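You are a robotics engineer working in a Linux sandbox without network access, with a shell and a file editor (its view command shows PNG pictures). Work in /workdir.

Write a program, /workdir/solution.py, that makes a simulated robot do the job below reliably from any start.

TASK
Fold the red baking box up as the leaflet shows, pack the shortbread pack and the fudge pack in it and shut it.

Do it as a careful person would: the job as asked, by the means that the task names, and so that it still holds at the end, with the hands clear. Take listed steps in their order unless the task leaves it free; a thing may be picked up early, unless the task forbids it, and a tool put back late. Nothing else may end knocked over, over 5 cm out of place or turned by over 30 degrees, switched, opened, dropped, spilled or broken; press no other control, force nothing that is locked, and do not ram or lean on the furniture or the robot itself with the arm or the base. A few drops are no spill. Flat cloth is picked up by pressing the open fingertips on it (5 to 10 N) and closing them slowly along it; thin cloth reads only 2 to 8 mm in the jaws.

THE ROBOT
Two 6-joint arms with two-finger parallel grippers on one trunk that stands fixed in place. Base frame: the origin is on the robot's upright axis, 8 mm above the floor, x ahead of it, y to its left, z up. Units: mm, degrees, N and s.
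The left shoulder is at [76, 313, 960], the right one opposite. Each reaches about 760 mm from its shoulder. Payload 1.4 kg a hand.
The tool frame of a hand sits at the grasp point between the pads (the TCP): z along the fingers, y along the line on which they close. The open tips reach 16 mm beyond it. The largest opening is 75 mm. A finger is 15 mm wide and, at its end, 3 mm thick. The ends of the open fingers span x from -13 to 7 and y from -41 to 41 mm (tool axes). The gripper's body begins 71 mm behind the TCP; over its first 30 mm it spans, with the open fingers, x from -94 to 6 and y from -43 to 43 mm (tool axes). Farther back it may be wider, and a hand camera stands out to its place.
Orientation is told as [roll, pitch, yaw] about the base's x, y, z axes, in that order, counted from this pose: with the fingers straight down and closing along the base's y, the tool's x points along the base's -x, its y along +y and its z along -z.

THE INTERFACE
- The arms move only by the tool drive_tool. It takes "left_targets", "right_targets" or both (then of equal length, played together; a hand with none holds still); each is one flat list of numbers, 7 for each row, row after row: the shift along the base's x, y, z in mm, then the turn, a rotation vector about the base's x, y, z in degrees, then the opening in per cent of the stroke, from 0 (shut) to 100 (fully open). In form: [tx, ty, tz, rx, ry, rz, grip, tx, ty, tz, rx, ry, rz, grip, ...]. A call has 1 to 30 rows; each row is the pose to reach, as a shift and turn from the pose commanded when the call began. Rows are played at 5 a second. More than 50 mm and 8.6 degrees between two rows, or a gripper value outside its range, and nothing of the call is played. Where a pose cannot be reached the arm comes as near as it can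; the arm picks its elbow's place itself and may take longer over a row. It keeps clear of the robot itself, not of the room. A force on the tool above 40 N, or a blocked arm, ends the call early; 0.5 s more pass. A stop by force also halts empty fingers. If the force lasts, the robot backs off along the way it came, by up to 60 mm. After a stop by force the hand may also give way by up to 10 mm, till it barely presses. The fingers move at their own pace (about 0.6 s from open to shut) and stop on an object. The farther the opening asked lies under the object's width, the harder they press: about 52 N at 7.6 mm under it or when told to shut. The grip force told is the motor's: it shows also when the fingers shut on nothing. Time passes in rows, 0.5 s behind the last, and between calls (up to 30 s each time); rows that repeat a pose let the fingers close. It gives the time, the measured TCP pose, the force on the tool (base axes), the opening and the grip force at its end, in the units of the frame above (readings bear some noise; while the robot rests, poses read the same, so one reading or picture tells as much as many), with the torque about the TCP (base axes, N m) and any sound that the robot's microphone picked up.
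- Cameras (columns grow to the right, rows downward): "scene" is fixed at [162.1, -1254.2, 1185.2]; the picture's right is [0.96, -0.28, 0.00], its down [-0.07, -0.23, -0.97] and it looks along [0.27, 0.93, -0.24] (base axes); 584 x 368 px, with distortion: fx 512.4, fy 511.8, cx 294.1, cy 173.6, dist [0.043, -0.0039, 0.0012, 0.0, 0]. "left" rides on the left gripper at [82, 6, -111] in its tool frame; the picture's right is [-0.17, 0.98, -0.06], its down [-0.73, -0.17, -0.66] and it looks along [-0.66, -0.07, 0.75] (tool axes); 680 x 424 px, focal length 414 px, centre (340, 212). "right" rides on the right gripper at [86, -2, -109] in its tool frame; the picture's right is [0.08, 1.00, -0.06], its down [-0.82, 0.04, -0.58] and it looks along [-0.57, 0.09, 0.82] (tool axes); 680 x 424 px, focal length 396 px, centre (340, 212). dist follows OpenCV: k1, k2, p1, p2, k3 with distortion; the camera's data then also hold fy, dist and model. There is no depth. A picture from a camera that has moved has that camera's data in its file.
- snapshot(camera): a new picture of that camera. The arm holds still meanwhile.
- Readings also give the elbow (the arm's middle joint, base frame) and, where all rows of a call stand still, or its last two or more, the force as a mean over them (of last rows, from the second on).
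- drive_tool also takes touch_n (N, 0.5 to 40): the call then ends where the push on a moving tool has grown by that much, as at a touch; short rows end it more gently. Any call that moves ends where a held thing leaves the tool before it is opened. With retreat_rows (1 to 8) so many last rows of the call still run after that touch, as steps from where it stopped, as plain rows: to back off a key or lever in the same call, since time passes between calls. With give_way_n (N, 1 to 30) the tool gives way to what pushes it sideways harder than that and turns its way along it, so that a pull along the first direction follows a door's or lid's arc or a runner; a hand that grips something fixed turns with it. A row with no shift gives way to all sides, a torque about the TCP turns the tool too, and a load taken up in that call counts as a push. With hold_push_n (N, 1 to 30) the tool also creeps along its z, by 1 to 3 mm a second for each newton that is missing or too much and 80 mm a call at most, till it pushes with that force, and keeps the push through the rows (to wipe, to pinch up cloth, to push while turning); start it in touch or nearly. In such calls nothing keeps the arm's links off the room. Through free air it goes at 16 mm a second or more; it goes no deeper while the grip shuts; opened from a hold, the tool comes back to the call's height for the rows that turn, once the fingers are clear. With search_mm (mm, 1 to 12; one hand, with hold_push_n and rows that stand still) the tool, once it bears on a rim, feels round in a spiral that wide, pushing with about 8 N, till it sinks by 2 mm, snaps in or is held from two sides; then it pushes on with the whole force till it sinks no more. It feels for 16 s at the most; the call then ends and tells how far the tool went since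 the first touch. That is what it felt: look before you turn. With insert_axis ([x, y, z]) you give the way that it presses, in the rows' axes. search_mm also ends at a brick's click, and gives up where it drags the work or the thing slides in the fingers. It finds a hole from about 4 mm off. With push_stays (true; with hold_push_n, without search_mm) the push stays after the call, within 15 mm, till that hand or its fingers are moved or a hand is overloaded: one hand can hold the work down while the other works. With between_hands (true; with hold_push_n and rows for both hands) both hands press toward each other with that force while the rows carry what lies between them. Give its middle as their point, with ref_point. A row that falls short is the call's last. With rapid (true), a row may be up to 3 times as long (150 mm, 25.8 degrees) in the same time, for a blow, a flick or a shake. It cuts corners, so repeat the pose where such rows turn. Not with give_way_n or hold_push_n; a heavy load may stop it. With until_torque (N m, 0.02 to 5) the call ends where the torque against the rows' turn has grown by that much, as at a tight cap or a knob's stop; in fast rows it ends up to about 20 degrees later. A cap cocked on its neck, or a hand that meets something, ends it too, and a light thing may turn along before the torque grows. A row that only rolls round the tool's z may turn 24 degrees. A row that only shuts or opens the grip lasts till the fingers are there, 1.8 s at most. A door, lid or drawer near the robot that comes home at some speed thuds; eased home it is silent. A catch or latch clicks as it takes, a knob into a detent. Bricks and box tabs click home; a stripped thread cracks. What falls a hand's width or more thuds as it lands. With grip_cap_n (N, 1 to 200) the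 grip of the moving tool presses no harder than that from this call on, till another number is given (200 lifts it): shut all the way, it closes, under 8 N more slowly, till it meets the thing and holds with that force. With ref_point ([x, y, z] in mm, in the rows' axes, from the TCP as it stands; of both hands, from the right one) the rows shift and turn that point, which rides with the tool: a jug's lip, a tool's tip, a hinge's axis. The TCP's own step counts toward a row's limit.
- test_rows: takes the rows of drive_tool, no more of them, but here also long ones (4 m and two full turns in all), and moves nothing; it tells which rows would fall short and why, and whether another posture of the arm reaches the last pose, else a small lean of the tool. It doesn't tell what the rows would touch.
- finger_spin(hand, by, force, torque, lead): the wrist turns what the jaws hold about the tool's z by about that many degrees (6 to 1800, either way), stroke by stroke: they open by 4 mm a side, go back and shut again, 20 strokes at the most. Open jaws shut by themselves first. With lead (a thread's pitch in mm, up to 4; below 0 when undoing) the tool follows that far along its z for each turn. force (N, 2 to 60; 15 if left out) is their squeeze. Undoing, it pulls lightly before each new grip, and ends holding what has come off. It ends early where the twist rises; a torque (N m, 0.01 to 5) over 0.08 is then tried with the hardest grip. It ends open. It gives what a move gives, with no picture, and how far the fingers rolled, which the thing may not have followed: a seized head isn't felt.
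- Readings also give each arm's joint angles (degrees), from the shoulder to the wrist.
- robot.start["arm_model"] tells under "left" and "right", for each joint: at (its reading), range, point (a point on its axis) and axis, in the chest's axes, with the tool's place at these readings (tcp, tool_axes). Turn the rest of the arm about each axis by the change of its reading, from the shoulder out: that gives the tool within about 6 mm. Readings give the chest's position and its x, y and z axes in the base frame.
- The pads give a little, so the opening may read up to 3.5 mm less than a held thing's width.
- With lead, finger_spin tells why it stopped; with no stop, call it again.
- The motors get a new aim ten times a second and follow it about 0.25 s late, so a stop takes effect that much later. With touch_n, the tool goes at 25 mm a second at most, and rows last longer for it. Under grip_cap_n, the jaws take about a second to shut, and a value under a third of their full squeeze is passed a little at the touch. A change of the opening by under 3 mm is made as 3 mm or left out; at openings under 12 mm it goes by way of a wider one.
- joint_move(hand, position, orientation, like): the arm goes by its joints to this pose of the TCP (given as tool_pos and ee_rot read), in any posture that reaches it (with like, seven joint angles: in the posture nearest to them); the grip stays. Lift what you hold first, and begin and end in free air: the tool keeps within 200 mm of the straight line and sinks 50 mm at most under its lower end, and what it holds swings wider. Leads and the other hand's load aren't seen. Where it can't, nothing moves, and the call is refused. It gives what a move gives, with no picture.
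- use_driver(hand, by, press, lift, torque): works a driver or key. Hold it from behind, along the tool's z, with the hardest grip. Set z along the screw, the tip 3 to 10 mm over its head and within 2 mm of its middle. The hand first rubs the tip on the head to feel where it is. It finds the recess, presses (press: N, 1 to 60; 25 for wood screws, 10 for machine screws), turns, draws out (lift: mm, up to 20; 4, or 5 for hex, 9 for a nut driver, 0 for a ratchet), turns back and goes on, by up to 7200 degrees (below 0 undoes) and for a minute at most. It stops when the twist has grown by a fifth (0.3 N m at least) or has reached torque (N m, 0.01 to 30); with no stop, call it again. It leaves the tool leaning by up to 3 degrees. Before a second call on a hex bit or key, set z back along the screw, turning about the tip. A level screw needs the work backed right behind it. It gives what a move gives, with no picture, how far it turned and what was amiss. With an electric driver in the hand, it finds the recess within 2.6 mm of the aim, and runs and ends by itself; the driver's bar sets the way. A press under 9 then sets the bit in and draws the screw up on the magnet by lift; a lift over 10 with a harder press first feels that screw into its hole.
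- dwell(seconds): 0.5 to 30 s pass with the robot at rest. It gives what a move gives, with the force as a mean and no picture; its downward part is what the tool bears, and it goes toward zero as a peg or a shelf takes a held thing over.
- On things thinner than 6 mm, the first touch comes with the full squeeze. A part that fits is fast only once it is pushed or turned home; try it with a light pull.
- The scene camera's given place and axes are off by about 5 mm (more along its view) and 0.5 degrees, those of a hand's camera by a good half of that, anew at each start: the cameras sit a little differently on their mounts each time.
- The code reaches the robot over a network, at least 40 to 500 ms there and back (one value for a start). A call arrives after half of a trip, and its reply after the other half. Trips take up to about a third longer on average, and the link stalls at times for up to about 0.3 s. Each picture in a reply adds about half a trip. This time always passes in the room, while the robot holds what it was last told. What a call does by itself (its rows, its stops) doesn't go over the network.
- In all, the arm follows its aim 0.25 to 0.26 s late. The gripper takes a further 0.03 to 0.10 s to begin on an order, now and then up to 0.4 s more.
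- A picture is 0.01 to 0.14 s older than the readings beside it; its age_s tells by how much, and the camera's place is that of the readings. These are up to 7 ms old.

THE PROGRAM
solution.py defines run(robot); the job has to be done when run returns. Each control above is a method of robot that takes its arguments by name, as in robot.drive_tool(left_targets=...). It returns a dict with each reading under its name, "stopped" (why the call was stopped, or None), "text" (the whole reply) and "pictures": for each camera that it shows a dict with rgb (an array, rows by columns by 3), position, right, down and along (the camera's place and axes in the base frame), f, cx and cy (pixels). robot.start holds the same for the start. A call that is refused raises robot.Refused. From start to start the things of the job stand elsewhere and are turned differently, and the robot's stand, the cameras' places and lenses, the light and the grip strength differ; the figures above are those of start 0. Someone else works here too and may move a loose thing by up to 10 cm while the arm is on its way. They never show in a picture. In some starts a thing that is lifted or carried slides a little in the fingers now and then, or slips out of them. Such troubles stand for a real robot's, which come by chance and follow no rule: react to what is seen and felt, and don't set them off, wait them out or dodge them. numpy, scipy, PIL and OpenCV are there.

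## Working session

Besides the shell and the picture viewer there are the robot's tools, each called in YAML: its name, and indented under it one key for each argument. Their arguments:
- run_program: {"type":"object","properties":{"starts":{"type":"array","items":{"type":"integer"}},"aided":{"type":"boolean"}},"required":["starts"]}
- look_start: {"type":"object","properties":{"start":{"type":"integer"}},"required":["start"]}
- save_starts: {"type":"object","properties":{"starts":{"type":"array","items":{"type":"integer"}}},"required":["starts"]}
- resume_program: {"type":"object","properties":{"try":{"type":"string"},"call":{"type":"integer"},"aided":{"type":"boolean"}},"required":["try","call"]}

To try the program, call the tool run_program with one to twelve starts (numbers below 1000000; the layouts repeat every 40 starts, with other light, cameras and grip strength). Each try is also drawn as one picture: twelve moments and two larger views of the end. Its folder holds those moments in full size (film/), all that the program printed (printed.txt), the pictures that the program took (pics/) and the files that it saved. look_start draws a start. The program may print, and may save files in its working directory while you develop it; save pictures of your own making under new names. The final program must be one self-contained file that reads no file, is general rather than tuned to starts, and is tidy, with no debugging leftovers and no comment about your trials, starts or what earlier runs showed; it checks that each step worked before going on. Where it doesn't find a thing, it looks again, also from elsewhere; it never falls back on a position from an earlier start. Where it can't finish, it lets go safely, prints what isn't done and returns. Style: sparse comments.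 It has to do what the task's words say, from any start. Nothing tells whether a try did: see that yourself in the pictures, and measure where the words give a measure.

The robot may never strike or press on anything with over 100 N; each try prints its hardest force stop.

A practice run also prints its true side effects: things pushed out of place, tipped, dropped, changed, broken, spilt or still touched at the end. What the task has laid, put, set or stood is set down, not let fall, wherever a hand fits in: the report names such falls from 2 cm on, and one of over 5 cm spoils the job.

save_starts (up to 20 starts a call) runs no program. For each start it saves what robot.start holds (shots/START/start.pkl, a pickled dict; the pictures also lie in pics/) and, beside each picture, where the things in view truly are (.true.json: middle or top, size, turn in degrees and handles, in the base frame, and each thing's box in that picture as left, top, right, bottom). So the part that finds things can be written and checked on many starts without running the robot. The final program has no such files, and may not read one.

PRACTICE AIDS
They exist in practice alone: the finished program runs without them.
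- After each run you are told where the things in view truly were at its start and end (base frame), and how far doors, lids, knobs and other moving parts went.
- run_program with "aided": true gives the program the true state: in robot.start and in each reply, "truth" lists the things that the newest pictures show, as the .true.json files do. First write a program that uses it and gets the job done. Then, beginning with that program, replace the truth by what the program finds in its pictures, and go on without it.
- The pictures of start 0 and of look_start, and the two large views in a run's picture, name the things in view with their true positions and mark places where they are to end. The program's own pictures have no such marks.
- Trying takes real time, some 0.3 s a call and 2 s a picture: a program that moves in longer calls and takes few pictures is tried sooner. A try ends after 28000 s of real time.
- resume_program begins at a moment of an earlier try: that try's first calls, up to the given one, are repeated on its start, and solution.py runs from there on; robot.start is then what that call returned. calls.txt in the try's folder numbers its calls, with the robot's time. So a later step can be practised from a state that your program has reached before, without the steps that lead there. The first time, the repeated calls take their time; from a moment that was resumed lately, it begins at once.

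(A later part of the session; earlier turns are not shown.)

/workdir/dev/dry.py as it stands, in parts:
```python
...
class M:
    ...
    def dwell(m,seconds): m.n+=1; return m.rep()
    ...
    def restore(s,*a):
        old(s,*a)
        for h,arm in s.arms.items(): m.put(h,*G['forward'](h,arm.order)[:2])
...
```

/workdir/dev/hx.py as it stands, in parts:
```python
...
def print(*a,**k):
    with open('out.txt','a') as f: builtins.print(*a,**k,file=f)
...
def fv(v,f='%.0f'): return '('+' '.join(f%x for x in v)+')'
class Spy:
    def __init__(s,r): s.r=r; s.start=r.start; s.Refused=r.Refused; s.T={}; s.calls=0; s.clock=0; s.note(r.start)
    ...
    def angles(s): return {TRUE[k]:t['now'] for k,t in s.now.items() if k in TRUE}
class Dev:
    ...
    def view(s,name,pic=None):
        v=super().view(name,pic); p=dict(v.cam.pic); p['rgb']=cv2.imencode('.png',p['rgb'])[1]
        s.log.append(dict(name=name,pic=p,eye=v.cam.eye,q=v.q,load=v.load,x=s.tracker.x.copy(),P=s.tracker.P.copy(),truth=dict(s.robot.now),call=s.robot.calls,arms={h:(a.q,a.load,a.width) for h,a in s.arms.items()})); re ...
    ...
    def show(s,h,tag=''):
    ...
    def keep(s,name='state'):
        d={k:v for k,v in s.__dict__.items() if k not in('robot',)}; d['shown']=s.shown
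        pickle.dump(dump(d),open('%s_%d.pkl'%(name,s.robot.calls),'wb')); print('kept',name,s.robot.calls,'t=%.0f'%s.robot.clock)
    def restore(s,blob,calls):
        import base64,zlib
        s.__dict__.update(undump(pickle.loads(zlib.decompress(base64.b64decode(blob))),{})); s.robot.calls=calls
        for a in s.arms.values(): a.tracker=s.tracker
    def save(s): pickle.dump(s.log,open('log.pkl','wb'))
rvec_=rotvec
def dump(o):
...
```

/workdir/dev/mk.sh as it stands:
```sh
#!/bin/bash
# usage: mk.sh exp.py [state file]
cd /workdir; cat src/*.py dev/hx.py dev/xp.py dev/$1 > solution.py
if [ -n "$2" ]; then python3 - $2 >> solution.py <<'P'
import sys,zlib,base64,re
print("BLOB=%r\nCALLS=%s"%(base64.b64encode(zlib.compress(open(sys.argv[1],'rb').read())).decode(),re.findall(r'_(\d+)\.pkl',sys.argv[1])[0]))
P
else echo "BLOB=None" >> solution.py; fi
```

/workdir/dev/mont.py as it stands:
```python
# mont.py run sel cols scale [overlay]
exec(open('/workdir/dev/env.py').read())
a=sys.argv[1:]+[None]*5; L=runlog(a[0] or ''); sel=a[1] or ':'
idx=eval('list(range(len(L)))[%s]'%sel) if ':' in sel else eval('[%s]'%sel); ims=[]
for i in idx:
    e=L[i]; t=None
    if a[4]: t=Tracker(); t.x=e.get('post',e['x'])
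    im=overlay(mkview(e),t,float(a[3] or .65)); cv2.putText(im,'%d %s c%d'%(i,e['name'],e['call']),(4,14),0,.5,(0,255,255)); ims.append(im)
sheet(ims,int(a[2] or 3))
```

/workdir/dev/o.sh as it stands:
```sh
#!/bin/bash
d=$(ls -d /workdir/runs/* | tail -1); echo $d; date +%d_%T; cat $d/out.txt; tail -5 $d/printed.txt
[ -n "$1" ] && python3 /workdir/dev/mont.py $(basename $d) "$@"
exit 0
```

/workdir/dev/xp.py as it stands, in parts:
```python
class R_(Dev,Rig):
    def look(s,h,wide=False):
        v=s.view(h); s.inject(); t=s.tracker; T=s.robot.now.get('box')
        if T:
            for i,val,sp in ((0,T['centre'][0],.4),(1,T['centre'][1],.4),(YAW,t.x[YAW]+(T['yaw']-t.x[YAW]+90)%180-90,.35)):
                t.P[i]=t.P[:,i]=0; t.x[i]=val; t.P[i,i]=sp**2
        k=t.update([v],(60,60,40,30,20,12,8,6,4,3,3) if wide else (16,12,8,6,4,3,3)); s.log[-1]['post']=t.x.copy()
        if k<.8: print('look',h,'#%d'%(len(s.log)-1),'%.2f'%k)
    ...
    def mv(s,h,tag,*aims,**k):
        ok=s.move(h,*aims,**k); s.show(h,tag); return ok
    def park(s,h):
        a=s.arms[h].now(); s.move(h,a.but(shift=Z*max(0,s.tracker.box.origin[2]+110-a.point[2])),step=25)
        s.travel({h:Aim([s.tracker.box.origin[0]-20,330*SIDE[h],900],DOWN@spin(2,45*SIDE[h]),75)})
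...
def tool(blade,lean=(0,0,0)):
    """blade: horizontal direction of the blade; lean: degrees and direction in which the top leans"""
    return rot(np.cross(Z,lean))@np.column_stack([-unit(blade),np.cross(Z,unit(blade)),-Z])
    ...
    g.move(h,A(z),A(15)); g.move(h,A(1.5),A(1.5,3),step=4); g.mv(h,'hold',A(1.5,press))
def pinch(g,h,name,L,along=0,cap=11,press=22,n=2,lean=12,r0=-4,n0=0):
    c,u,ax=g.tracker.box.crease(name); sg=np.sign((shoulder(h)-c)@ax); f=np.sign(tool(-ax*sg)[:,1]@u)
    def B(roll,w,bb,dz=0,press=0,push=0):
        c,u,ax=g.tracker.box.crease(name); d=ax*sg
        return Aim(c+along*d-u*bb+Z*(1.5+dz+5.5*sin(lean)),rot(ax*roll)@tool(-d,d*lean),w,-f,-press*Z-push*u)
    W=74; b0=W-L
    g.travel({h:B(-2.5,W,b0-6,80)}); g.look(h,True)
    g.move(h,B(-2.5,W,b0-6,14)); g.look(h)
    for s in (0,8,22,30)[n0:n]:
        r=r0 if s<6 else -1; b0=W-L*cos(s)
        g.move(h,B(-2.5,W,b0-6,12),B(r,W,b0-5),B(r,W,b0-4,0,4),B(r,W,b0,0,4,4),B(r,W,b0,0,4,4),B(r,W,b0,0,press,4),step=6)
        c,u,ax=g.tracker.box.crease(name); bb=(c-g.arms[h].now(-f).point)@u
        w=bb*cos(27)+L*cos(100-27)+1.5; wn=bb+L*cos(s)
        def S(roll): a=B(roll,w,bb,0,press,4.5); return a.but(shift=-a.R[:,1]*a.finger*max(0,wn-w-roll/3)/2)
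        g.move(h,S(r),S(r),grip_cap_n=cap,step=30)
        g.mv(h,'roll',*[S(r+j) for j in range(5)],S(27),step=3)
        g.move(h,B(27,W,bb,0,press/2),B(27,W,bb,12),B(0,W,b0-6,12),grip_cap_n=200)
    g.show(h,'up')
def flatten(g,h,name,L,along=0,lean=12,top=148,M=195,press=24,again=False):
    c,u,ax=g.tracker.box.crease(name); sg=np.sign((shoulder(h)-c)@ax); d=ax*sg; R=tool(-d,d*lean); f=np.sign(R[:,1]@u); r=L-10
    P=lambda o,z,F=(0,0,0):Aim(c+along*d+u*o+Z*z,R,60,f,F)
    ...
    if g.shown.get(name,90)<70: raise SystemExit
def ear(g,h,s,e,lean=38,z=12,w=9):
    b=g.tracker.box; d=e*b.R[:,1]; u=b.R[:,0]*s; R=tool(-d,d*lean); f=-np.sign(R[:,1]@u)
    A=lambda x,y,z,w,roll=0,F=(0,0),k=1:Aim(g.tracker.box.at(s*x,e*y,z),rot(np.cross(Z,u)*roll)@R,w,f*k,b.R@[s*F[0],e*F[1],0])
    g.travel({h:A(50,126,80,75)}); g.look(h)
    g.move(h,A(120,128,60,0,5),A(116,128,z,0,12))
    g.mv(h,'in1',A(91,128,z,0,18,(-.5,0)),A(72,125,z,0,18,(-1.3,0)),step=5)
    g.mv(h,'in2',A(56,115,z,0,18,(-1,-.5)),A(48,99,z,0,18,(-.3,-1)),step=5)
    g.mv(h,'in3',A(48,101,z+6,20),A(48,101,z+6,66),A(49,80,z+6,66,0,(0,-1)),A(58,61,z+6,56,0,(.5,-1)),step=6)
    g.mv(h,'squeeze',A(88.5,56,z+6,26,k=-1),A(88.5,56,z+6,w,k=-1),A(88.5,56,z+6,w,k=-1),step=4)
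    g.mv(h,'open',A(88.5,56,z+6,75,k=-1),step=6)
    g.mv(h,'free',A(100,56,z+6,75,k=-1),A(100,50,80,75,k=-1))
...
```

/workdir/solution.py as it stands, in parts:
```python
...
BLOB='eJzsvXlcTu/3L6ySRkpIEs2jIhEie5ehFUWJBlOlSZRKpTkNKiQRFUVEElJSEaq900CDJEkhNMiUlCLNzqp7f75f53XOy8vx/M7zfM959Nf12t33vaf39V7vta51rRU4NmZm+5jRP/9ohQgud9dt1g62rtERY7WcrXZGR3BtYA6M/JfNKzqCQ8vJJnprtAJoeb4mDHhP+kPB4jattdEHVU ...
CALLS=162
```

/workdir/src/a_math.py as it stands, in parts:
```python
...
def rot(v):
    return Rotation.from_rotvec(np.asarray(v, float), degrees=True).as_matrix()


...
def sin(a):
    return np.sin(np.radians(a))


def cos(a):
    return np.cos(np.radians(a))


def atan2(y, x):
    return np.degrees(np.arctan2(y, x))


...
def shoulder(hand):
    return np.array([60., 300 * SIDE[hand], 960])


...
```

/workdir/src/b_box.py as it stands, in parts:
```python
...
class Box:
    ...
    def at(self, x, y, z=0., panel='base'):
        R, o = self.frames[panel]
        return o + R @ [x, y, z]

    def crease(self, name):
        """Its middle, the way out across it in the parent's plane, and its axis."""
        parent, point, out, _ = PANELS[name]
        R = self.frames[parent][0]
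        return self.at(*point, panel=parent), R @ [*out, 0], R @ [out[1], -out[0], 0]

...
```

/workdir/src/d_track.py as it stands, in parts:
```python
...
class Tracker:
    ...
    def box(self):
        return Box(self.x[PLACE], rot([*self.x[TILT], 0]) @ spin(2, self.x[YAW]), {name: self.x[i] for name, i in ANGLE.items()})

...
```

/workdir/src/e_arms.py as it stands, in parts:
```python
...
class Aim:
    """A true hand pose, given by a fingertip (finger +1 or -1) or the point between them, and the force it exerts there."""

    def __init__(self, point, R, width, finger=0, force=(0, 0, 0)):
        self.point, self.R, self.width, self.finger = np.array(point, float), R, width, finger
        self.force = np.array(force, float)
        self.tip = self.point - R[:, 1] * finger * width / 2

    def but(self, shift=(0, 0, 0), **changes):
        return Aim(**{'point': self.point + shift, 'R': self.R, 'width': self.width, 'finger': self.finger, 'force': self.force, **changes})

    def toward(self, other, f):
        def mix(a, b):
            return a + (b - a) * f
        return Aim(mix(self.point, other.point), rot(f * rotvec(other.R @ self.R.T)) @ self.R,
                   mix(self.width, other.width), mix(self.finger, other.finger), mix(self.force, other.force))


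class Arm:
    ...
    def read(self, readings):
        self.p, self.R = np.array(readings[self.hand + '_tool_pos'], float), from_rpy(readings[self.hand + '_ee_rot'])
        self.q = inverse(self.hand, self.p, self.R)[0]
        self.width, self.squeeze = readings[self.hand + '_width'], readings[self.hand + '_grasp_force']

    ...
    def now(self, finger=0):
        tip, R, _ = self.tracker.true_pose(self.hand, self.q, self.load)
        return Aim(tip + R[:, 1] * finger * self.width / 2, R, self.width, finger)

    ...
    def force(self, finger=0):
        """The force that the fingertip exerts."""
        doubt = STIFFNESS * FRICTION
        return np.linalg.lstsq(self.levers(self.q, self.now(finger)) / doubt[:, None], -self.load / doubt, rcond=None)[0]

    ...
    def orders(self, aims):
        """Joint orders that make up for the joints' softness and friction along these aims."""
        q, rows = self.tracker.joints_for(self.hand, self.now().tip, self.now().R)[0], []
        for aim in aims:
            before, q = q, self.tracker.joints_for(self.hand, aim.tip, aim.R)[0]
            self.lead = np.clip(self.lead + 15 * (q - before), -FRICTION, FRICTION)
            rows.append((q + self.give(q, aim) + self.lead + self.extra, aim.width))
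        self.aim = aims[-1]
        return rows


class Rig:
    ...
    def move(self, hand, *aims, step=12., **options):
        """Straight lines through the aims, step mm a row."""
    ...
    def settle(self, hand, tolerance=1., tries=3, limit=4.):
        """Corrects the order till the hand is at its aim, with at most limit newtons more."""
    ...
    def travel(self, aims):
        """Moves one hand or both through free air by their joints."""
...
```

resume_program:
  try: "055_start51"
  call: 162
  aided: true

```text
start 51: the program ran to its end; ended at 407 s after 20 calls; force stops 0; side effects: baking box is still touched; baking box back is still touched; picture: runs/056_start51/film.png
truly, at the start (base frame, mm): red baking box middle [349.0, -44.0, 743.0], turned 1.0 degrees; shortbread pack middle [352.0, -476.0, 751.0], turned 47.0 degrees; red baking box inside top [349.0, -42.0, 744.0], turned 1.0 degrees; fudge pack middle [570.0, 185.0, 751.0], turned 167.0 degrees; red baking box inner wall middle [352.0, -214.0, 743.0], turned to 0.0 degrees (shut 90.0, open 0.0); red baking box wall top middle [351.0, -187.0, 743.0], turned to -0.0 degrees (shut 90.0, open 0.0); red baking box front wall middle [351.0, -160.0, 743.0], turned to -0.0 degrees (shut 90.0, open 0.0); red baking box left front ear middle [241.0, -163.0, 743.0], turned to -0.0 degrees (shut 90.0, open 0.0); red baking box lid flap middle [343.0, 288.0, 743.0], turned to 0.0 degrees (shut 90.0, open 0.0); red baking box right front ear middle [462.0, -160.0, 743.0], turned to -0.0 degrees (shut 90.0, open 0.0); red baking box left side middle [238.0, -46.0, 743.0], turned to 0.0 degrees (shut 90.0, open 0.0); red baking box right side middle [460.0, -42.0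, 743.0], turned to 0.0 degrees (shut 90.0, open 0.0); red baking box left lid wing middle [244.0, 184.0, 743.0], turned to 0.0 degrees (shut 90.0, open 0.0); red baking box lid middle [345.0, 182.0, 743.0], turned to 0.0 degrees (shut 90.0, open 0.0); leaflet middle [650.0, -171.0, 874.0], turned -89.0 degrees; red baking box right lid wing middle [446.0, 187.0, 743.0], turned to 0.0 degrees (shut 90.0, open 0.0)
truly, at the end (base frame, mm): red baking box middle [382.0, -27.0, 743.0], turned 0.0 degrees; shortbread pack middle [352.0, -476.0, 751.0], turned 47.0 degrees; red baking box inside top [382.0, -26.0, 744.0], turned 0.0 degrees; fudge pack middle [576.0, 185.0, 751.0], turned 167.0 degrees; red baking box back wall middle [381.0, 88.0, 743.0], turned to -0.0 degrees (shut 90.0, open 0.0); red baking box left back ear middle [322.0, 59.0, 767.0], turned to 92.4 degrees (shut 90.0, open 0.0); red baking box right back ear middle [441.0, 60.0, 767.0], turned to 92.7 degrees (shut 90.0, open 0.0); red baking box right lid wing middle [481.0, 203.0, 744.0], turned to 4.0 degrees (shut 90.0, open 0.0); red baking box lid middle [381.0, 199.0, 743.0], turned to 0.0 degrees (shut 90.0, open 0.0); red baking box left side middle [296.0, -28.0, 767.0], turned to 90.2 degrees (shut 90.0, open 0.0); red baking box right side middle [468.0, -27.0, 767.0], turned to 90.6 degrees (shut 90.0, open 0.0); red baking box lid flap middle [380.0, 304.0, 750.0], turned to 20.6 degrees (shut 90.0, open 0.0); red baking box left lid wing middle [280.0, 202.0, 743.0], turned to 0.1 degrees (shut 90.0, open 0.0); red baking box inner wall middle [383.0, -112.0, 767.0], turned to 90.3 degrees (shut 90.0, open 0.0); red baking box wall top middle [383.0, -116.0, 791.0], turned to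 88.9 degrees (shut 90.0, open 0.0); red baking box front wall middle [383.0, -119.0, 767.0], turned to 89.4 degrees (shut 90.0, open 0.0)
truly, parts that move: red baking box inner wall turns from 90 (shut) to 0 (open) degrees: 0 at the start, 0 to 102.1 on the way, 90.3 at the end; red baking box wall top turns from 90 (shut) to 0 (open) degrees: -0 at the start, -0 to 88.9 on the way, 88.9 at the end; red baking box front wall turns from 90 (shut) to 0 (open) degrees: -0 at the start, -0 to 90.2 on the way, 89.4 at the end; red baking box left front ear turns from 90 (shut) to 0 (open) degrees: -0 at the start, -0 to -0 on the way, -0 at the end; red baking box lid flap turns from 90 (shut) to 0 (open) degrees: 0 at the start, 0 to 46.2 on the way, 20.6 at the end; red baking box right front ear turns from 90 (shut) to 0 (open) degrees: -0 at the start, -0 to 90.2 on the way, 89.6 at the end; red baking box left side turns from 90 (shut) to 0 (open) degrees: 0 at the start, 0 to 90.2 on the way, 90.2 at the end; red baking box right side turns from 90 (shut) to 0 (open) degrees: 0 at the start, 0 to 90.7 on the way, 90.6 at the end
```

```bash
cd /workdir/dev && ./o.sh -4: 2 .75
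```

```text
/workdir/runs/056_start51
04_14:55:23
168 hold r at (-0 92 5) e (-0 1 3) r (-0 0 0) F (0.0 -0.0 -25.2) |26 w70/0 
169 off l at (2 293 82) e (0 1 0) r (0 0 -0) F (-0.0 -0.1 -0.3) |4 w0/36 
kept state 169 t=376
look left #2 0.80
177 roll l at (64 247 6) e (4 2 -2) r (0 -1 -0) F (-7.9 -0.1 -17.3) |19 w41/0  RW=4.9
178 up l at (52 246 15) e (-2 1 -0) r (0 -0 -0) F (-0.0 -0.1 1.0) |7 w74/0 
179 upright l at (39 252 17) e (-44 7 -13) r (1 9 1) F (-0.2 -0.4 1.4) |5 w60/0  RW=4.0
180 over l at (11 254 4) e (-51 9 -20) r (2 10 1) F (-0.2 -0.5 1.5) |3 w60/0 
181 flat l at (15 253 2) e (-37 8 -4) r (2 8 1) F (0.7 -0.1 -23.8) |28 w60/0 
182 free l at (101 246 65) e (-1 1 0) r (-0 0 0) F (-0.0 -0.0 0.3) |3 w60/0 
```

```bash
cd /workdir/dev && python3 - <<'P'
s=open('xp.py').read()
a=s.index("        r=r0 if s<6"); b=s.index("        g.move(h,B(27,W,bb,0,press/2)")
s=s[:a]+'''        r=r0 if s<6 else -1; b0=W-L*cos(s)
        g.mv(h,'land',B(-2.5,W,b0-6,12),B(r,W,b0-5),B(r,W,b0-4,0,4),step=6)
        g.mv(h,'slide',B(r,W,b0,0,4,4),B(r,W,b0,0,4,4),step=6)
        g.mv(h,'press',B(r,W,b0,0,press,4),step=6)
        c,u,ax=g.tracker.box.crease(name); bb=(c-g.arms[h].now(-f).point)@u
        w=bb*cos(27)+L*cos(100-27)+1.5; wn=bb+L*cos(s)
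        def S(roll): a=B(roll,w,bb,0,press,4.5); return a.but(shift=-a.R[:,1]*a.finger*max(0,wn-w-roll/3)/2)
        g.mv(h,'close',S(r),S(r),grip_cap_n=cap,step=30); g.view(h)
        g.mv(h,'roll1',*[S(r+j) for j in range(5)],S(6),step=3); g.view(h)
        g.mv(h,'roll',S(27),step=3)
'''+s[b:]
open('xp.py','w').write(s)
P
cat > x1.py <<'P'
def run(robot):
    g=R_(Spy(robot)); g.restore(BLOB,CALLS); F='right'; K='left'
    try:
        for n in ('right wing','left wing','flap'):
            if n!='flap':
                for r0 in (-4,-7,-7):
                    pinch(g,K,n,39.7,5,n=1,r0=r0)
                    if g.shown.get(n,20)>15: break
            else: g.move(K,Aim(g.tracker.box.at(0,330,70),tool(X,-12*X),60))
            flatten(g,K,n,39.7,5,top=178,M=170,press=20)
        g.keep(); g.view('scene')
    except SystemExit: pass
    finally: g.save()
P
./mk.sh x1.py runs/056_start51/state_169.pkl
```

```text
(no output)
```

resume_program:
  try: "056_start51"
  call: 169
  aided: true

```text
start 51: the program ran to its end; ended at 454 s after 44 calls; force stops 0; side effects: baking box is still touched; baking box back is still touched; picture: runs/057_start51/film.png
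truly, at the start (base frame, mm): red baking box middle [349.0, -44.0, 743.0], turned 1.0 degrees; shortbread pack middle [352.0, -476.0, 751.0], turned 47.0 degrees; red baking box inside top [349.0, -42.0, 744.0], turned 1.0 degrees; fudge pack middle [570.0, 185.0, 751.0], turned 167.0 degrees; red baking box inner wall middle [352.0, -214.0, 743.0], turned to 0.0 degrees (shut 90.0, open 0.0); red baking box wall top middle [351.0, -187.0, 743.0], turned to -0.0 degrees (shut 90.0, open 0.0); red baking box front wall middle [351.0, -160.0, 743.0], turned to -0.0 degrees (shut 90.0, open 0.0); red baking box left front ear middle [241.0, -163.0, 743.0], turned to -0.0 degrees (shut 90.0, open 0.0); red baking box lid flap middle [343.0, 288.0, 743.0], turned to 0.0 degrees (shut 90.0, open 0.0); red baking box right front ear middle [462.0, -160.0, 743.0], turned to -0.0 degrees (shut 90.0, open 0.0); red baking box left side middle [238.0, -46.0, 743.0], turned to 0.0 degrees (shut 90.0, open 0.0); red baking box right side middle [460.0, -42.0, 743.0], turned to 0.0 degrees (shut 90.0, open 0.0); red baking box left lid wing middle [244.0, 184.0, 743.0], turned to 0.0 degrees (shut 90.0, open 0.0); red baking box lid middle [345.0, 182.0, 743.0], turned to 0.0 degrees (shut 90.0, open 0.0); leaflet middle [650.0, -171.0, 874.0], turned -89.0 degrees; red baking box right lid wing middle [446.0, 187.0, 743.0], turned to 0.0 degrees (shut 90.0, open 0.0)
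truly, at the end (base frame, mm): red baking box middle [382.0, -27.0, 743.0], turned 0.0 degrees; shortbread pack middle [352.0, -476.0, 751.0], turned 47.0 degrees; red baking box inside top [382.0, -26.0, 744.0], turned 0.0 degrees; fudge pack middle [577.0, 185.0, 751.0], turned 167.0 degrees; red baking box back wall middle [381.0, 89.0, 743.0], turned to -0.0 degrees (shut 90.0, open 0.0); red baking box left back ear middle [322.0, 59.0, 767.0], turned to 92.4 degrees (shut 90.0, open 0.0); red baking box right back ear middle [441.0, 60.0, 767.0], turned to 92.6 degrees (shut 90.0, open 0.0); red baking box right lid wing middle [481.0, 203.0, 745.0], turned to 7.0 degrees (shut 90.0, open 0.0); red baking box lid middle [381.0, 199.0, 743.0], turned to 0.0 degrees (shut 90.0, open 0.0); red baking box left side middle [296.0, -28.0, 767.0], turned to 90.1 degrees (shut 90.0, open 0.0); red baking box right side middle [468.0, -27.0, 767.0], turned to 90.6 degrees (shut 90.0, open 0.0); red baking box lid flap middle [380.0, 304.0, 750.0], turned to 20.6 degrees (shut 90.0, open 0.0); red baking box left lid wing middle [280.0, 202.0, 743.0], turned to 0.1 degrees (shut 90.0, open 0.0); red baking box wall top middle [383.0, -116.0, 791.0], turned to 88.9 degrees (shut 90.0, open 0.0); red baking box front wall middle [383.0, -119.0, 767.0], turned to 89.4 degrees (shut 90.0, open 0.0); leaflet middle [650.0, -171.0, 874.0], turned -89.0 degrees
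truly, parts that move: red baking box inner wall turns from 90 (shut) to 0 (open) degrees: 0 at the start, 0 to 90.3 on the way, 90.3 at the end; red baking box wall top turns from 90 (shut) to 0 (open) degrees: -0 at the start, -0 to 88.9 on the way, 88.9 at the end; red baking box front wall turns from 90 (shut) to 0 (open) degrees: -0 at the start, -0 to 89.4 on the way, 89.4 at the end; red baking box left front ear turns from 90 (shut) to 0 (open) degrees: -0 at the start, -0 to -0 on the way, -0 at the end; red baking box lid flap turns from 90 (shut) to 0 (open) degrees: 0 at the start, 0 to 20.7 on the way, 20.6 at the end; red baking box right front ear turns from 90 (shut) to 0 (open) degrees: -0 at the start, -0 to -0 on the way, -0 at the end; red baking box left side turns from 90 (shut) to 0 (open) degrees: 0 at the start, 0 to 90.2 on the way, 90.1 at the end; red baking box right side turns from 90 (shut) to 0 (open) degrees: 0 at the start, 0 to 90.6 on the way, 90.6 at the end
```

```bash
cd /workdir/dev && ./o.sh 1,2,3 3 .7 1
```

```text
/workdir/runs/057_start51
04_14:58:41
175 land l at (51 245 6) e (-1 0 3) r (0 -0 -0) F (-0.0 -0.1 -4.4) |5 w74/0 
176 slide l at (50 245 6) e (2 0 3) r (-0 -1 -0) F (-4.4 -0.1 -4.3) |9 w74/1 
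177 press l at (52 246 6) e (4 1 3) r (1 -1 -0) F (-4.3 -0.3 -22.8) |24 w74/0 
178 close l at (61 249 4) e (-7 4 2) r (1 -1 -0) F (-5.9 -0.6 -22.1) |23 w62/4 
180 roll1 l at (65 246 4) e (-1 1 -0) r (0 -2 -0) F (-6.1 -0.2 -20.5) |22 w55/12  RW=14.8
182 roll l at (65 246 6) e (3 1 -2) r (0 -1 -0) F (-7.6 -0.0 -17.8) |17 w38/0  RW=8.9
183 up l at (52 246 16) e (-1 1 1) r (-0 -0 -0) F (-0.1 -0.1 0.8) |6 w74/0 
look left #5 0.77
188 land l at (51 246 12) e (-1 1 9) r (0 -0 -0) F (-0.1 -0.2 -6.3) |8 w74/0 
189 slide l at (48 244 10) e (1 -1 8) r (0 -0 -0) F (-4.2 -0.2 -7.0) |13 w74/0 
190 press l at (49 246 9) e (1 1 6) r (0 -1 -0) F (-4.2 -0.1 -22.9) |27 w74/0 
191 close l at (77 248 4) e (12 3 3) r (1 -3 -0) F (-5.1 -0.5 -23.2) |24 w44/0 
193 roll1 l at (77 246 4) e (15 1 -0) r (-0 -4 -1) F (-6.4 -0.1 -18.3) |19 w44/0 
195 roll l at (63 246 6) e (4 1 -2) r (-0 -1 -1) F (-8.5 0.1 -16.0) |17 w43/0 
196 up l at (53 246 14) e (-1 1 -1) r (0 -0 -0) F (-0.1 -0.1 1.1) |6 w74/0 
look left #9 0.79
201 land l at (51 245 12) e (-1 0 9) r (0 -0 -0) F (-0.1 -0.1 -6.3) |6 w74/0 
202 slide l at (50 245 10) e (2 0 7) r (0 -0 -0) F (-4.3 -0.2 -7.2) |11 w74/0 
203 press l at (50 246 9) e (2 1 6) r (0 -1 0) F (-4.2 -0.1 -23.6) |27 w73/0 
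204 close l at (77 247 4) e (11 2 3) r (1 -3 -1) F (-5.1 -0.4 -23.0) |24 w44/0 
206 roll1 l at (81 246 4) e (17 1 -0) r (0 -4 -1) F (-6.2 -0.3 -19.0) |18 w40/0  RW=10.7
208 roll l at (66 246 5) e (7 1 -2) r (0 -1 -0) F (-8.7 0.0 -15.3) |18 w40/0 
209 up l at (52 247 15) e (-2 2 0) r (-0 0 -0) F (-0.0 -0.1 1.0) |5 w74/0 
210 upright l at (39 252 17) e (-44 7 -13) r (2 9 1) F (-0.1 -0.5 0.9) |4 w60/0  RW=7.0
211 over l at (10 255 4) e (-52 10 -19) r (2 10 1) F (-0.1 -0.7 1.3) |4 w60/0 
212 flat l at (16 255 3) e (-36 10 -2) r (2 7 1) F (0.7 -0.3 -24.5) |26 w60/0 
213 free l at (102 245 65) e (-0 0 0) r (-0 -0 0) F (-0.2 0.0 0.6) |2 w60/0 
```

```bash
cd /workdir/dev && python3 - <<'P'
s=open('xp.py').read()
a=s.index("        r=r0 if s<6"); b=s.index("        g.move(h,B(27,W,bb,0,press/2)")
s=s[:a]+'''        r=-4.5; b0=W-L*cos(s)
        g.mv(h,'press',B(-2.5,W,b0-6,12),B(r,W,b0-5),B(r,W,b0-4,0,4),B(r,W,b0,0,4,4),B(r,W,b0,0,4,4),B(r,W,b0,0,press,4),step=6)
        def S(roll,grip,slid): a=B(roll,grip,b0-slid,0,press,4.5); wn=np.hypot(b0-slid+L*cos(max(s,1.8*roll)),L*sin(max(0,1.8*roll))); return a.but(shift=-a.R[:,1]*a.finger*(wn-grip)/2)
        bb=b0-5; w=bb*cos(27)+L*cos(100-27)+1.5
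        g.mv(h,'roll',*[S(r+1.1*k,W-3*k,min(5,2*k)) for k in range(1,7)],S(8,w,5),S(27,w,5),grip_cap_n=cap,step=5)
        ok=g.arms[h].squeeze>4
'''+s[b:]
s=s.replace("    g.show(h,'up')\n","    g.show(h,'up'); return ok\n")
open('xp.py','w').write(s)
P
sed -i 's/for r0 in (-4,-7,-7)/for r0 in range(4)/; s/n=1,r0=r0/n=1,cap=12,press=24/' x1.py
./mk.sh x1.py runs/056_start51/state_169.pkl
```

```text
(no output)
```

resume_program:
  try: "056_start51"
  call: 169
  aided: true

```text
start 51: the program ran to its end; ended at 466 s after 37 calls; force stops 0; side effects: baking box is still touched; baking box back is still touched; picture: runs/058_start51/film.png
truly, at the start (base frame, mm): red baking box middle [349.0, -44.0, 743.0], turned 1.0 degrees; shortbread pack middle [352.0, -476.0, 751.0], turned 47.0 degrees; red baking box inside top [349.0, -42.0, 744.0], turned 1.0 degrees; fudge pack middle [570.0, 185.0, 751.0], turned 167.0 degrees; red baking box inner wall middle [352.0, -214.0, 743.0], turned to 0.0 degrees (shut 90.0, open 0.0); red baking box wall top middle [351.0, -187.0, 743.0], turned to -0.0 degrees (shut 90.0, open 0.0); red baking box front wall middle [351.0, -160.0, 743.0], turned to -0.0 degrees (shut 90.0, open 0.0); red baking box left front ear middle [241.0, -163.0, 743.0], turned to -0.0 degrees (shut 90.0, open 0.0); red baking box lid flap middle [343.0, 288.0, 743.0], turned to 0.0 degrees (shut 90.0, open 0.0); red baking box right front ear middle [462.0, -160.0, 743.0], turned to -0.0 degrees (shut 90.0, open 0.0); red baking box left side middle [238.0, -46.0, 743.0], turned to 0.0 degrees (shut 90.0, open 0.0); red baking box right side middle [460.0, -42.0, 743.0], turned to 0.0 degrees (shut 90.0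, open 0.0); red baking box left lid wing middle [244.0, 184.0, 743.0], turned to 0.0 degrees (shut 90.0, open 0.0); red baking box lid middle [345.0, 182.0, 743.0], turned to 0.0 degrees (shut 90.0, open 0.0); leaflet middle [650.0, -171.0, 874.0], turned -89.0 degrees; red baking box right lid wing middle [446.0, 187.0, 743.0], turned to 0.0 degrees (shut 90.0, open 0.0)
truly, at the end (base frame, mm): red baking box middle [382.0, -27.0, 743.0], turned 0.0 degrees; shortbread pack middle [352.0, -476.0, 751.0], turned 47.0 degrees; red baking box inside top [382.0, -25.0, 744.0], turned 0.0 degrees; fudge pack middle [577.0, 185.0, 751.0], turned 167.0 degrees; red baking box back wall middle [381.0, 89.0, 743.0], turned to -0.0 degrees (shut 90.0, open 0.0); red baking box left back ear middle [322.0, 59.0, 767.0], turned to 92.4 degrees (shut 90.0, open 0.0); red baking box lid flap middle [380.0, 284.0, 763.0], turned to 94.9 degrees (shut 90.0, open 0.0); red baking box right back ear middle [441.0, 60.0, 767.0], turned to 92.6 degrees (shut 90.0, open 0.0); red baking box lid middle [381.0, 199.0, 743.0], turned to 0.0 degrees (shut 90.0, open 0.0); red baking box left side middle [296.0, -28.0, 767.0], turned to 90.1 degrees (shut 90.0, open 0.0); red baking box right side middle [468.0, -27.0, 767.0], turned to 90.6 degrees (shut 90.0, open 0.0); red baking box right lid wing middle [461.0, 203.0, 762.0], turned to 94.8 degrees (shut 90.0, open 0.0); red baking box left lid wing middle [280.0, 202.0, 743.0], turned to 0.3 degrees (shut 90.0, open 0.0); red baking box wall top middle [383.0, -116.0, 791.0], turned to 88.9 degrees (shut 90.0, open 0.0); red baking box front wall middle [383.0, -119.0, 767.0], turned to 89.4 degrees (shut 90.0, open 0.0); leaflet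 middle [650.0, -171.0, 874.0], turned -89.0 degrees
truly, parts that move: red baking box inner wall turns from 90 (shut) to 0 (open) degrees: 0 at the start, 0 to 90.3 on the way, 90.3 at the end; red baking box wall top turns from 90 (shut) to 0 (open) degrees: -0 at the start, -0 to 88.9 on the way, 88.9 at the end; red baking box front wall turns from 90 (shut) to 0 (open) degrees: -0 at the start, -0 to 89.4 on the way, 89.4 at the end; red baking box left front ear turns from 90 (shut) to 0 (open) degrees: -0 at the start, -0 to -0 on the way, -0 at the end; red baking box lid flap turns from 90 (shut) to 0 (open) degrees: 0 at the start, 0 to 172 on the way, 94.9 at the end; red baking box right front ear turns from 90 (shut) to 0 (open) degrees: -0 at the start, -0 to -0 on the way, -0 at the end; red baking box left side turns from 90 (shut) to 0 (open) degrees: 0 at the start, 0 to 90.2 on the way, 90.1 at the end; red baking box right side turns from 90 (shut) to 0 (open) degrees: 0 at the start, 0 to 90.6 on the way, 90.6 at the end
```

```bash
cd /workdir/dev && ./o.sh -3: 3 .7 1
```

```text
/workdir/runs/058_start51
04_15:01:45
look left #1 0.80
175 press l at (51 245 6) e (3 0 3) r (0 -2 -0) F (-4.3 -0.1 -23.6) |24 w74/0 
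176 roll l at (51 248 2) e (-12 3 -7) r (1 2 -0) F (-5.4 0.1 -23.6) |23 w38/0  RW=6.9
177 up l at (52 245 15) e (-1 0 0) r (0 0 -0) F (0.1 -0.2 -0.2) |6 w74/0 
look left #3 0.77
182 press l at (50 245 6) e (2 0 4) r (1 -2 -1) F (-4.2 -0.1 -23.4) |25 w74/0 
183 roll l at (51 246 2) e (-12 1 -6) r (0 1 -0) F (-6.1 -0.0 -23.7) |23 w59/8  RW=57.2
184 up l at (53 246 14) e (-1 1 -1) r (-0 0 0) F (0.0 -0.0 0.6) |7 w74/0  RW=26.2
185 upright l at (91 244 34) e (8 -1 4) r (-1 -2 -0) F (-5.2 0.2 0.1) |10 w60/3  RW=77.8
186 over l at (61 245 24) e (-1 -0 1) r (-0 0 -0) F (-3.8 0.0 -4.1) |9 w60/1  RW=136.2
187 flat l at (50 246 7) e (-3 1 2) r (0 0 -0) F (-0.7 -0.1 -21.2) |25 w60/0  RW=172.0
188 free l at (102 246 64) e (0 1 -1) r (-0 -0 0) F (-0.2 -0.0 0.6) |2 w60/0  RW=94.9
193 press l at (-56 249 2) e (-9 4 -1) r (1 3 1) F (5.5 -0.1 -28.4) |29 w74/0 
194 roll l at (-59 248 6) e (4 3 -2) r (1 -1 -0) F (4.9 -0.5 -22.7) |27 w38/0 
195 up l at (-53 246 16) e (0 1 1) r (-0 -0 0) F (0.0 0.0 0.2) |4 w74/0 
196 upright l at (-42 238 34) e (41 -7 4) r (-1 -9 -1) F (-0.2 0.4 1.7) |5 w60/0 
197 over l at (-23 240 24) e (39 -5 0) r (-1 -8 -1) F (-0.5 0.3 1.1) |5 w60/0 
198 flat l at (-39 245 4) e (13 0 -1) r (-0 -3 -1) F (0.1 -0.2 -18.1) |19 w60/0 
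199 free l at (-101 248 65) e (2 2 1) r (0 -0 -0) F (-0.2 -0.4 -0.4) |2 w60/0 
202 upright l at (-6 316 33) e (-1 2 3) r (0 0 -0) F (0.5 -4.3 -2.6) |4 w61/1  flap=90.1
203 over l at (-6 289 22) e (-1 -4 -2) r (-1 0 -0) F (0.0 -3.2 -2.2) |4 w60/2  flap=143.8
204 flat l at (-6 283 8) e (-1 -0 3) r (0 -0 -0) F (0.2 -0.7 -22.3) |25 w60/0  flap=172.0
205 free l at (-5 333 64) e (-0 1 -1) r (-0 0 -0) F (-0.1 -0.1 0.8) |2 w60/0  flap=94.9
kept state 205 t=465
```

```bash
cd /workdir/dev && python3 - <<'P'
s=open('xp.py').read()
a=s.index("        r=-4.5; b0"); b=s.index("        def S(roll,grip,slid)")
s=s[:a]+'''        r=-5; b0=W-L*cos(s)
        g.mv(h,'slide',B(-2.5,W,b0-6,12),B(r,W,b0-5),B(r,W,b0-4,0,4),B(r,W,b0,0,4,7),B(r,W,b0,0,4,7),step=6)
        c,u,ax=g.tracker.box.crease(name); b0=(c-g.arms[h].now(-f).point)@u
        g.mv(h,'press',B(r,W,b0,0,press,4.5))
'''+s[b:]
s+='''def close(g,F,K):
    b=g.tracker.box; v=-b.R[:,1]; bl=b.R[:,0]*np.sign(b.R[0,0]); f=np.sign(tool(bl)[:,1]@v); h=K
    A=lambda y,z,roll,w=0,F=(0,0):Aim(g.tracker.box.at(0,y,z),tool(bl,-v*roll),w,f,v*F[0]+Z*F[1])
    g.travel({h:A(370,90,42,75)})
    g.move(h,A(360,8,50))
    up=lambda a,r=195:A(91.6+r*cos(a)+3*sin(a),r*sin(a),50-a/10,0,(a/100*sin(a),a/100*cos(a)))
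    g.mv(h,'under',up(2,212)); g.view('scene')
    g.mv(h,'up30',up(10,205),up(20),up(30))
    g.mv(h,'up90',up(45),up(60),up(75),up(90),step=16)
    ov=lambda a,r=148,F=1.2:A(91.6-r*sin(a)+3*cos(a),48+r*cos(a)+1.5*sin(a),41-a*.2,0,(F*cos(a),-F*sin(a)))
    g.mv(h,'l30',ov(15),ov(30)); g.mv(h,'l45',ov(45),step=6); g.mv(h,'l60',ov(60),step=6); g.keep()
    a=g.arms[F].aim; g.move(F,a.but(force=0*Z),a.but(force=0*Z,shift=30*Z+70*v,width=75)); g.view(F)
    g.mv(h,'l75',ov(75),step=6); g.view(F); g.mv(h,'l83',ov(83),step=4); g.mv(h,'l90',ov(90),step=4); g.view(F)
    for P in (5,10,18): g.mv(h,'P%d'%P,ov(90,F=P))
    g.mv(h,'off',ov(90),ov(70,F=0)); g.view(F); g.robot.dwell(seconds=10); g.show(h)
'''
open('xp.py','w').write(s)
P
cat > x1.py <<'P'
def run(robot):
    g=R_(Spy(robot)); g.restore(BLOB,CALLS); F='right'; K='left'
    try:
        n='left wing'
        for k in range(4):
            pinch(g,K,n,39.7,5,n=1,cap=12,press=24)
            if g.shown.get(n,0)>15: break
        flatten(g,K,n,39.7,5,top=174,M=170,press=10); g.keep()
        g.park(K)
        a=g.arms[F].aim; g.mv(F,'release',a.but(force=0*Z),a.but(force=0*Z,shift=30*Z-10*Y),a.but(force=0*Z,shift=80*Z-30*Y),step=6)
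        A=lambda z,f=0:Aim(g.tracker.box.at(0,-88,z),tool(X,-30*Y),0,force=-f*Z)
        g.travel({F:A(100).but(width=75)}); g.look(F); g.move(F,A(90),A(58)); g.mv(F,'hold',A(51),A(51,10),step=4); g.keep()
        close(g,F,K)
    except SystemExit: pass
    finally: g.save()
P
./mk.sh x1.py runs/058_start51/state_205.pkl; python3 dry.py 11
```

```text
calls 57 rows 392
```

resume_program:
  try: "058_start51"
  call: 205
  aided: true

```text
start 51: the program ran to its end; ended at 542 s after 37 calls; force stops 0; side effects: baking box is still touched; baking box back is still touched; picture: runs/059_start51/film.png
truly, at the start (base frame, mm): red baking box middle [349.0, -44.0, 743.0], turned 1.0 degrees; shortbread pack middle [352.0, -476.0, 751.0], turned 47.0 degrees; red baking box inside top [349.0, -42.0, 744.0], turned 1.0 degrees; fudge pack middle [570.0, 185.0, 751.0], turned 167.0 degrees; red baking box inner wall middle [352.0, -214.0, 743.0], turned to 0.0 degrees (shut 90.0, open 0.0); red baking box wall top middle [351.0, -187.0, 743.0], turned to -0.0 degrees (shut 90.0, open 0.0); red baking box front wall middle [351.0, -160.0, 743.0], turned to -0.0 degrees (shut 90.0, open 0.0); red baking box left front ear middle [241.0, -163.0, 743.0], turned to -0.0 degrees (shut 90.0, open 0.0); red baking box lid flap middle [343.0, 288.0, 743.0], turned to 0.0 degrees (shut 90.0, open 0.0); red baking box right front ear middle [462.0, -160.0, 743.0], turned to -0.0 degrees (shut 90.0, open 0.0); red baking box left side middle [238.0, -46.0, 743.0], turned to 0.0 degrees (shut 90.0, open 0.0); red baking box right side middle [460.0, -42.0, 743.0], turned to 0.0 degrees (shut 90.0, open 0.0); red baking box left lid wing middle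 [244.0, 184.0, 743.0], turned to 0.0 degrees (shut 90.0, open 0.0); red baking box lid middle [345.0, 182.0, 743.0], turned to 0.0 degrees (shut 90.0, open 0.0); leaflet middle [650.0, -171.0, 874.0], turned -89.0 degrees; red baking box right lid wing middle [446.0, 187.0, 743.0], turned to 0.0 degrees (shut 90.0, open 0.0)
truly, at the end (base frame, mm): red baking box middle [382.0, -27.0, 743.0], turned 0.0 degrees; shortbread pack middle [352.0, -476.0, 751.0], turned 47.0 degrees; red baking box inside top [382.0, -25.0, 744.0], turned 0.0 degrees; fudge pack middle [577.0, 185.0, 751.0], turned 167.0 degrees; red baking box back wall middle [382.0, 89.0, 743.0], turned to -0.0 degrees (shut 90.0, open 0.0); red baking box left back ear middle [322.0, 60.0, 767.0], turned to 92.4 degrees (shut 90.0, open 0.0); red baking box right back ear middle [441.0, 60.0, 767.0], turned to 92.6 degrees (shut 90.0, open 0.0); red baking box left lid wing middle [287.0, 201.0, 760.0], turned to 52.1 degrees (shut 90.0, open 0.0); red baking box lid middle [381.0, 199.0, 745.0], turned to 1.3 degrees (shut 90.0, open 0.0); red baking box lid flap middle [380.0, 283.0, 766.0], turned to 94.9 degrees (shut 90.0, open 0.0); red baking box left side middle [296.0, -28.0, 767.0], turned to 90.1 degrees (shut 90.0, open 0.0); red baking box right side middle [469.0, -27.0, 767.0], turned to 90.6 degrees (shut 90.0, open 0.0); red baking box right lid wing middle [461.0, 202.0, 764.0], turned to 94.8 degrees (shut 90.0, open 0.0); red baking box wall top middle [383.0, -116.0, 791.0], turned to 88.8 degrees (shut 90.0, open 0.0); red baking box front wall middle [383.0, -119.0, 767.0], turned to 89.4 degrees (shut 90.0, open 0.0); leaflet middle [650.0, -171.0, 874.0], turned -89.0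 degrees
truly, parts that move: red baking box inner wall turns from 90 (shut) to 0 (open) degrees: 0 at the start, 0 to 90.3 on the way, 90.3 at the end; red baking box wall top turns from 90 (shut) to 0 (open) degrees: -0 at the start, -0 to 88.9 on the way, 88.8 at the end; red baking box front wall turns from 90 (shut) to 0 (open) degrees: -0 at the start, -0 to 89.4 on the way, 89.4 at the end; red baking box left front ear turns from 90 (shut) to 0 (open) degrees: -0 at the start, -0 to -0 on the way, -0 at the end; red baking box lid flap turns from 90 (shut) to 0 (open) degrees: 0 at the start, 0 to 172 on the way, 94.9 at the end; red baking box right front ear turns from 90 (shut) to 0 (open) degrees: -0 at the start, -0 to -0 on the way, -0 at the end; red baking box left side turns from 90 (shut) to 0 (open) degrees: 0 at the start, 0 to 90.2 on the way, 90.1 at the end; red baking box right side turns from 90 (shut) to 0 (open) degrees: 0 at the start, 0 to 90.6 on the way, 90.6 at the end
```

```bash
cd /workdir/dev && ./o.sh -5: 3 .6
```

```text
/workdir/runs/059_start51
04_15:06:25
look left #0 0.63
211 slide l at (-58 249 5) e (-10 4 2) r (0 2 1) F (10.3 -0.1 -10.9) |16 w75/3 
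212 press l at (-58 248 7) e (0 3 5) r (0 0 0) F (6.2 -0.3 -28.8) |24 w74/0 
213 roll l at (-65 249 6) e (9 4 -2) r (1 -2 -1) F (4.6 -0.7 -24.5) |25 w31/0 
214 up l at (-64 245 15) e (0 0 1) r (0 0 0) F (0.3 -0.1 -1.1) |4 w74/0 
look left #2 0.72
219 slide l at (-58 248 4) e (-11 3 1) r (1 2 1) F (11.0 -0.1 -13.0) |18 w75/4 
220 press l at (-58 247 7) e (0 2 5) r (1 0 1) F (6.7 -0.3 -31.4) |28 w74/0 
221 roll l at (-64 248 6) e (11 3 -2) r (1 -2 -1) F (4.8 -0.6 -23.4) |27 w32/0  LW=1.0
222 up l at (-64 245 15) e (0 0 1) r (-0 0 -0) F (0.1 0.1 -0.0) |4 w74/0 
look left #4 0.67
227 slide l at (-57 249 4) e (-10 4 2) r (-0 2 1) F (9.9 -0.0 -8.6) |17 w75/4 
228 press l at (-57 248 7) e (0 3 5) r (0 0 1) F (6.0 -0.4 -28.4) |27 w74/0 
229 roll l at (-63 249 6) e (10 4 -2) r (1 -1 -1) F (4.9 -0.6 -25.1) |26 w39/0  LW=14.1
230 up l at (-65 245 15) e (-1 0 1) r (-0 -0 0) F (0.2 -0.0 -0.6) |4 w74/0 
look left #6 0.65
235 slide l at (-60 248 4) e (-13 3 1) r (0 3 0) F (11.0 0.1 -12.1) |18 w74/3 
236 press l at (-59 247 7) e (1 2 4) r (0 0 0) F (6.4 -0.4 -30.0) |28 w73/0 
237 roll l at (-65 248 7) e (11 3 -2) r (1 -0 -0) F (5.6 -0.3 -26.3) |29 w52/9  LW=55.2
238 up l at (-68 246 15) e (-1 1 1) r (-0 0 -0) F (0.3 -0.0 -0.8) |3 w74/0  LW=24.6
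239 upright l at (-103 246 29) e (-19 1 -1) r (-0 4 0) F (6.2 0.5 1.0) |9 w60/4  LW=63.4
240 over l at (-83 247 21) e (-21 2 -3) r (0 4 0) F (5.7 0.3 -1.2) |9 w60/3  LW=93.4
241 flat l at (-83 248 10) e (-30 3 3) r (1 6 0) F (3.1 0.1 -11.8) |17 w60/2  LW=94.3
242 free l at (-102 246 65) e (-0 1 1) r (-0 -0 -0) F (0.0 0.0 0.2) |3 w60/0  LW=52.1 lid=1.3
```

```bash
cd /workdir/dev && python3 mont.py 059 0,1 2 .9 1
```

```text
(no output)
```

View /workdir/dev/a.png

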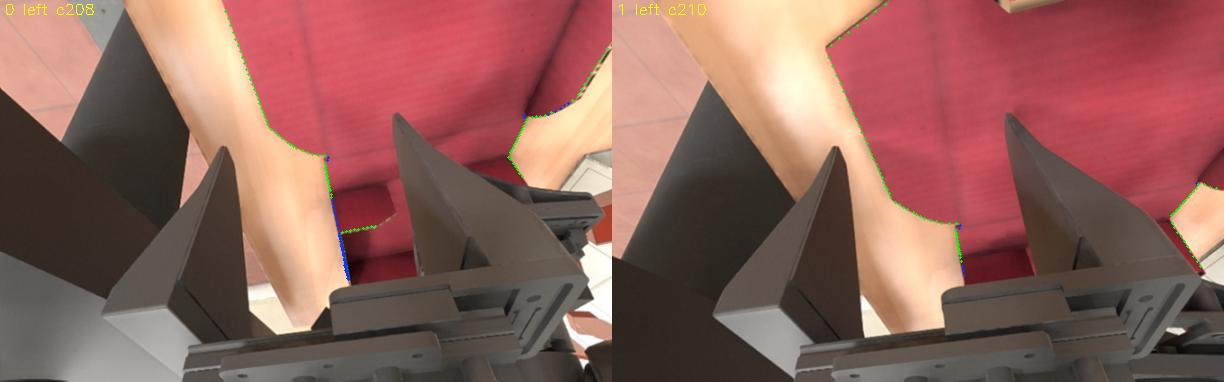

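```bash
cd /workdir/dev && python3 - <<'P'
s=open('../src/e_arms.py').read()
s=s.replace('''    def __init__(self, point, R, width, finger=0, force=(0, 0, 0)):
        self.point, self.R, self.width, self.finger = np.array(point, float), R, width, finger
''','''    def __init__(self, point, R, width, finger=0, force=(0, 0, 0), tighter=0.):
        self.point, self.R, self.width, self.finger, self.tighter = np.array(point, float), R, width, finger, tighter
''')
s=s.replace("'finger': self.finger, 'force': self.force, **changes})","'finger': self.finger,\n                      'force': self.force, 'tighter': self.tighter, **changes})")
s=s.replace("mix(self.force, other.force))","mix(self.force, other.force), mix(self.tighter, other.tighter))")
s=s.replace("self.lead + self.extra, aim.width))","self.lead + self.extra, aim.width - aim.tighter))")
open('../src/e_arms.py','w').write(s)
s=open('hx.py').read()
s=s.replace("for a in s.arms.values(): a.tracker=s.tracker","for a in s.arms.values():\n            a.tracker=s.tracker\n            if a.aim: a.aim.__dict__.setdefault('tighter',0)")
open('hx.py','w').write(s)
s=open('xp.py').read()
a=s.index("def pinch("); b=s.index("def ear(")
s=s[:a]+'''def pinch(g,h,name,L,along=0,cap=10,press=23,lean=12,s=0,r=-1.9):
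    c,u,ax=g.tracker.box.crease(name); sg=np.sign((shoulder(h)-c)@ax); f=np.sign(tool(-ax*sg)[:,1]@u); arm=g.arms[h]
    def B(roll,w,bb,dz=0,press=0,push=0,grip=None):
        c,u,ax=g.tracker.box.crease(name); d=ax*sg
        return Aim(c+along*d-u*bb+Z*(1.5+dz+5.5*sin(lean)),rot(ax*roll)@tool(-d,d*lean),w,-f,-press*Z-push*u,w-grip if grip else 0)
    def st(tag):
        c,u,ax=g.tracker.box.crease(name); A_,B_=arm.now(-f).point-c,arm.now(f).point-c
        print('  ',tag,'A %.1f z%.1f B %.1f z%.1f roll %.1f'%(-A_@u,A_[2],B_@u,B_[2],atan2((B_-A_)[2],(B_-A_)@u)),fv([arm.force(-f)@u,arm.force(-f)[2]],'%.1f'),'w%.1f/%.0f'%(arm.width,arm.squeeze),g.robot.angles().get(name)); return -A_@u,atan2((B_-A_)[2],(B_-A_)@u),A_@ax*sg
    W=74; b0=W-L*cos(s)-4
    g.travel({h:B(r,W,b0,80)}); g.look(h,True)
    g.move(h,B(r,W,b0,10)); g.look(h); g.move(h,B(r,W,b0,5)); g.settle(h); st('hover')
    g.move(h,B(r,W,b0),B(r,W,b0,0,4),B(r,W,b0,0,press,4),step=6); arm.extra*=0; bb,ro,along=st('press')
    g.move(h,B(r,W,bb,0,press,4)); bb,ro,along=st('anchor'); dr=np.clip(r-ro,-1.5,1.5)
    g.move(h,B(r+dr,W,bb,0,press,4)); st('fix')
    wn=bb+L*cos(s); w=bb*cos(27)+L*cos(100-27)+1.5
    g.move(h,*[B(r+dr,wn,bb,0,press,4,wn-5)]*3,grip_cap_n=cap,step=30); st('close')
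    S=lambda roll,grip:B(roll+dr,np.hypot(bb+L*cos(max(s,1.8*roll)),L*sin(max(0,1.8*roll))),bb,0,press,4.5,grip)
    g.move(h,S(r-1.5,wn-5)); st('dip')
    g.move(h,S(r,wn-5),S(8,wn-9),S(27,w),step=5); st('roll')
    g.mv(h,'up',B(27,W,bb,0,press/2),B(27,W,bb,12),B(0,W,b0,12),grip_cap_n=200)
def flatten(g,h,name,L,along=0,lean=12,top=148,M=195,press=24,again=False):
    c,u,ax=g.tracker.box.crease(name); sg=np.sign((shoulder(h)-c)@ax); d=ax*sg; R=tool(-d,d*lean); f=np.sign(R[:,1]@u); r=L-9
    P=lambda o,z,F=(0,0,0):Aim(c+along*d+u*o+Z*z,R,60,f,F)
    def A(a,F): return P(L*cos(a)+1.5,L*sin(a)-9,-F*u+.2*F*Z*cos(a)) if a<90 else P(r*cos(a)+1.5*sin(a),r*sin(a)-4*cos(a),F*(-u*sin(a)+Z*cos(a)))
    g.mv(h,'a60',A(25,0),A(35,2),A(55,M/L),A(65,M/L),step=6); g.settle(h,3,1); g.show(h)
    g.mv(h,'a100',A(80,M/L),A(90,M/r),A(100,M/r),step=6); g.settle(h,3,2); g.show(h)
    g.mv(h,'over',*[A(a,M/r) for a in (120,135)],step=4)
    g.mv(h,'flat',*([A(top,0).but(force=-5*u-press*Z)] if top<150 else [A(155,M/r),A(top,M/r),A(top,press)]),step=4); g.arms[h].extra*=0
    g.mv(h,'free',*[A(160,3)]*(top>150),A(135,2.5),P(0,L-8),P(20,L-8),P(20,L+25))
    if g.shown.get(name,90)<70: raise SystemExit
'''+s[b:]
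open('xp.py','w').write(s)
P
sed -i 's/pinch(g,K,n,39.7,5,n=1,cap=12,press=24)/pinch(g,K,n,39.7,5)/' x1.py
./mk.sh x1.py runs/058_start51/state_205.pkl; python3 dry.py 11
```

```text
calls 74 rows 373
```

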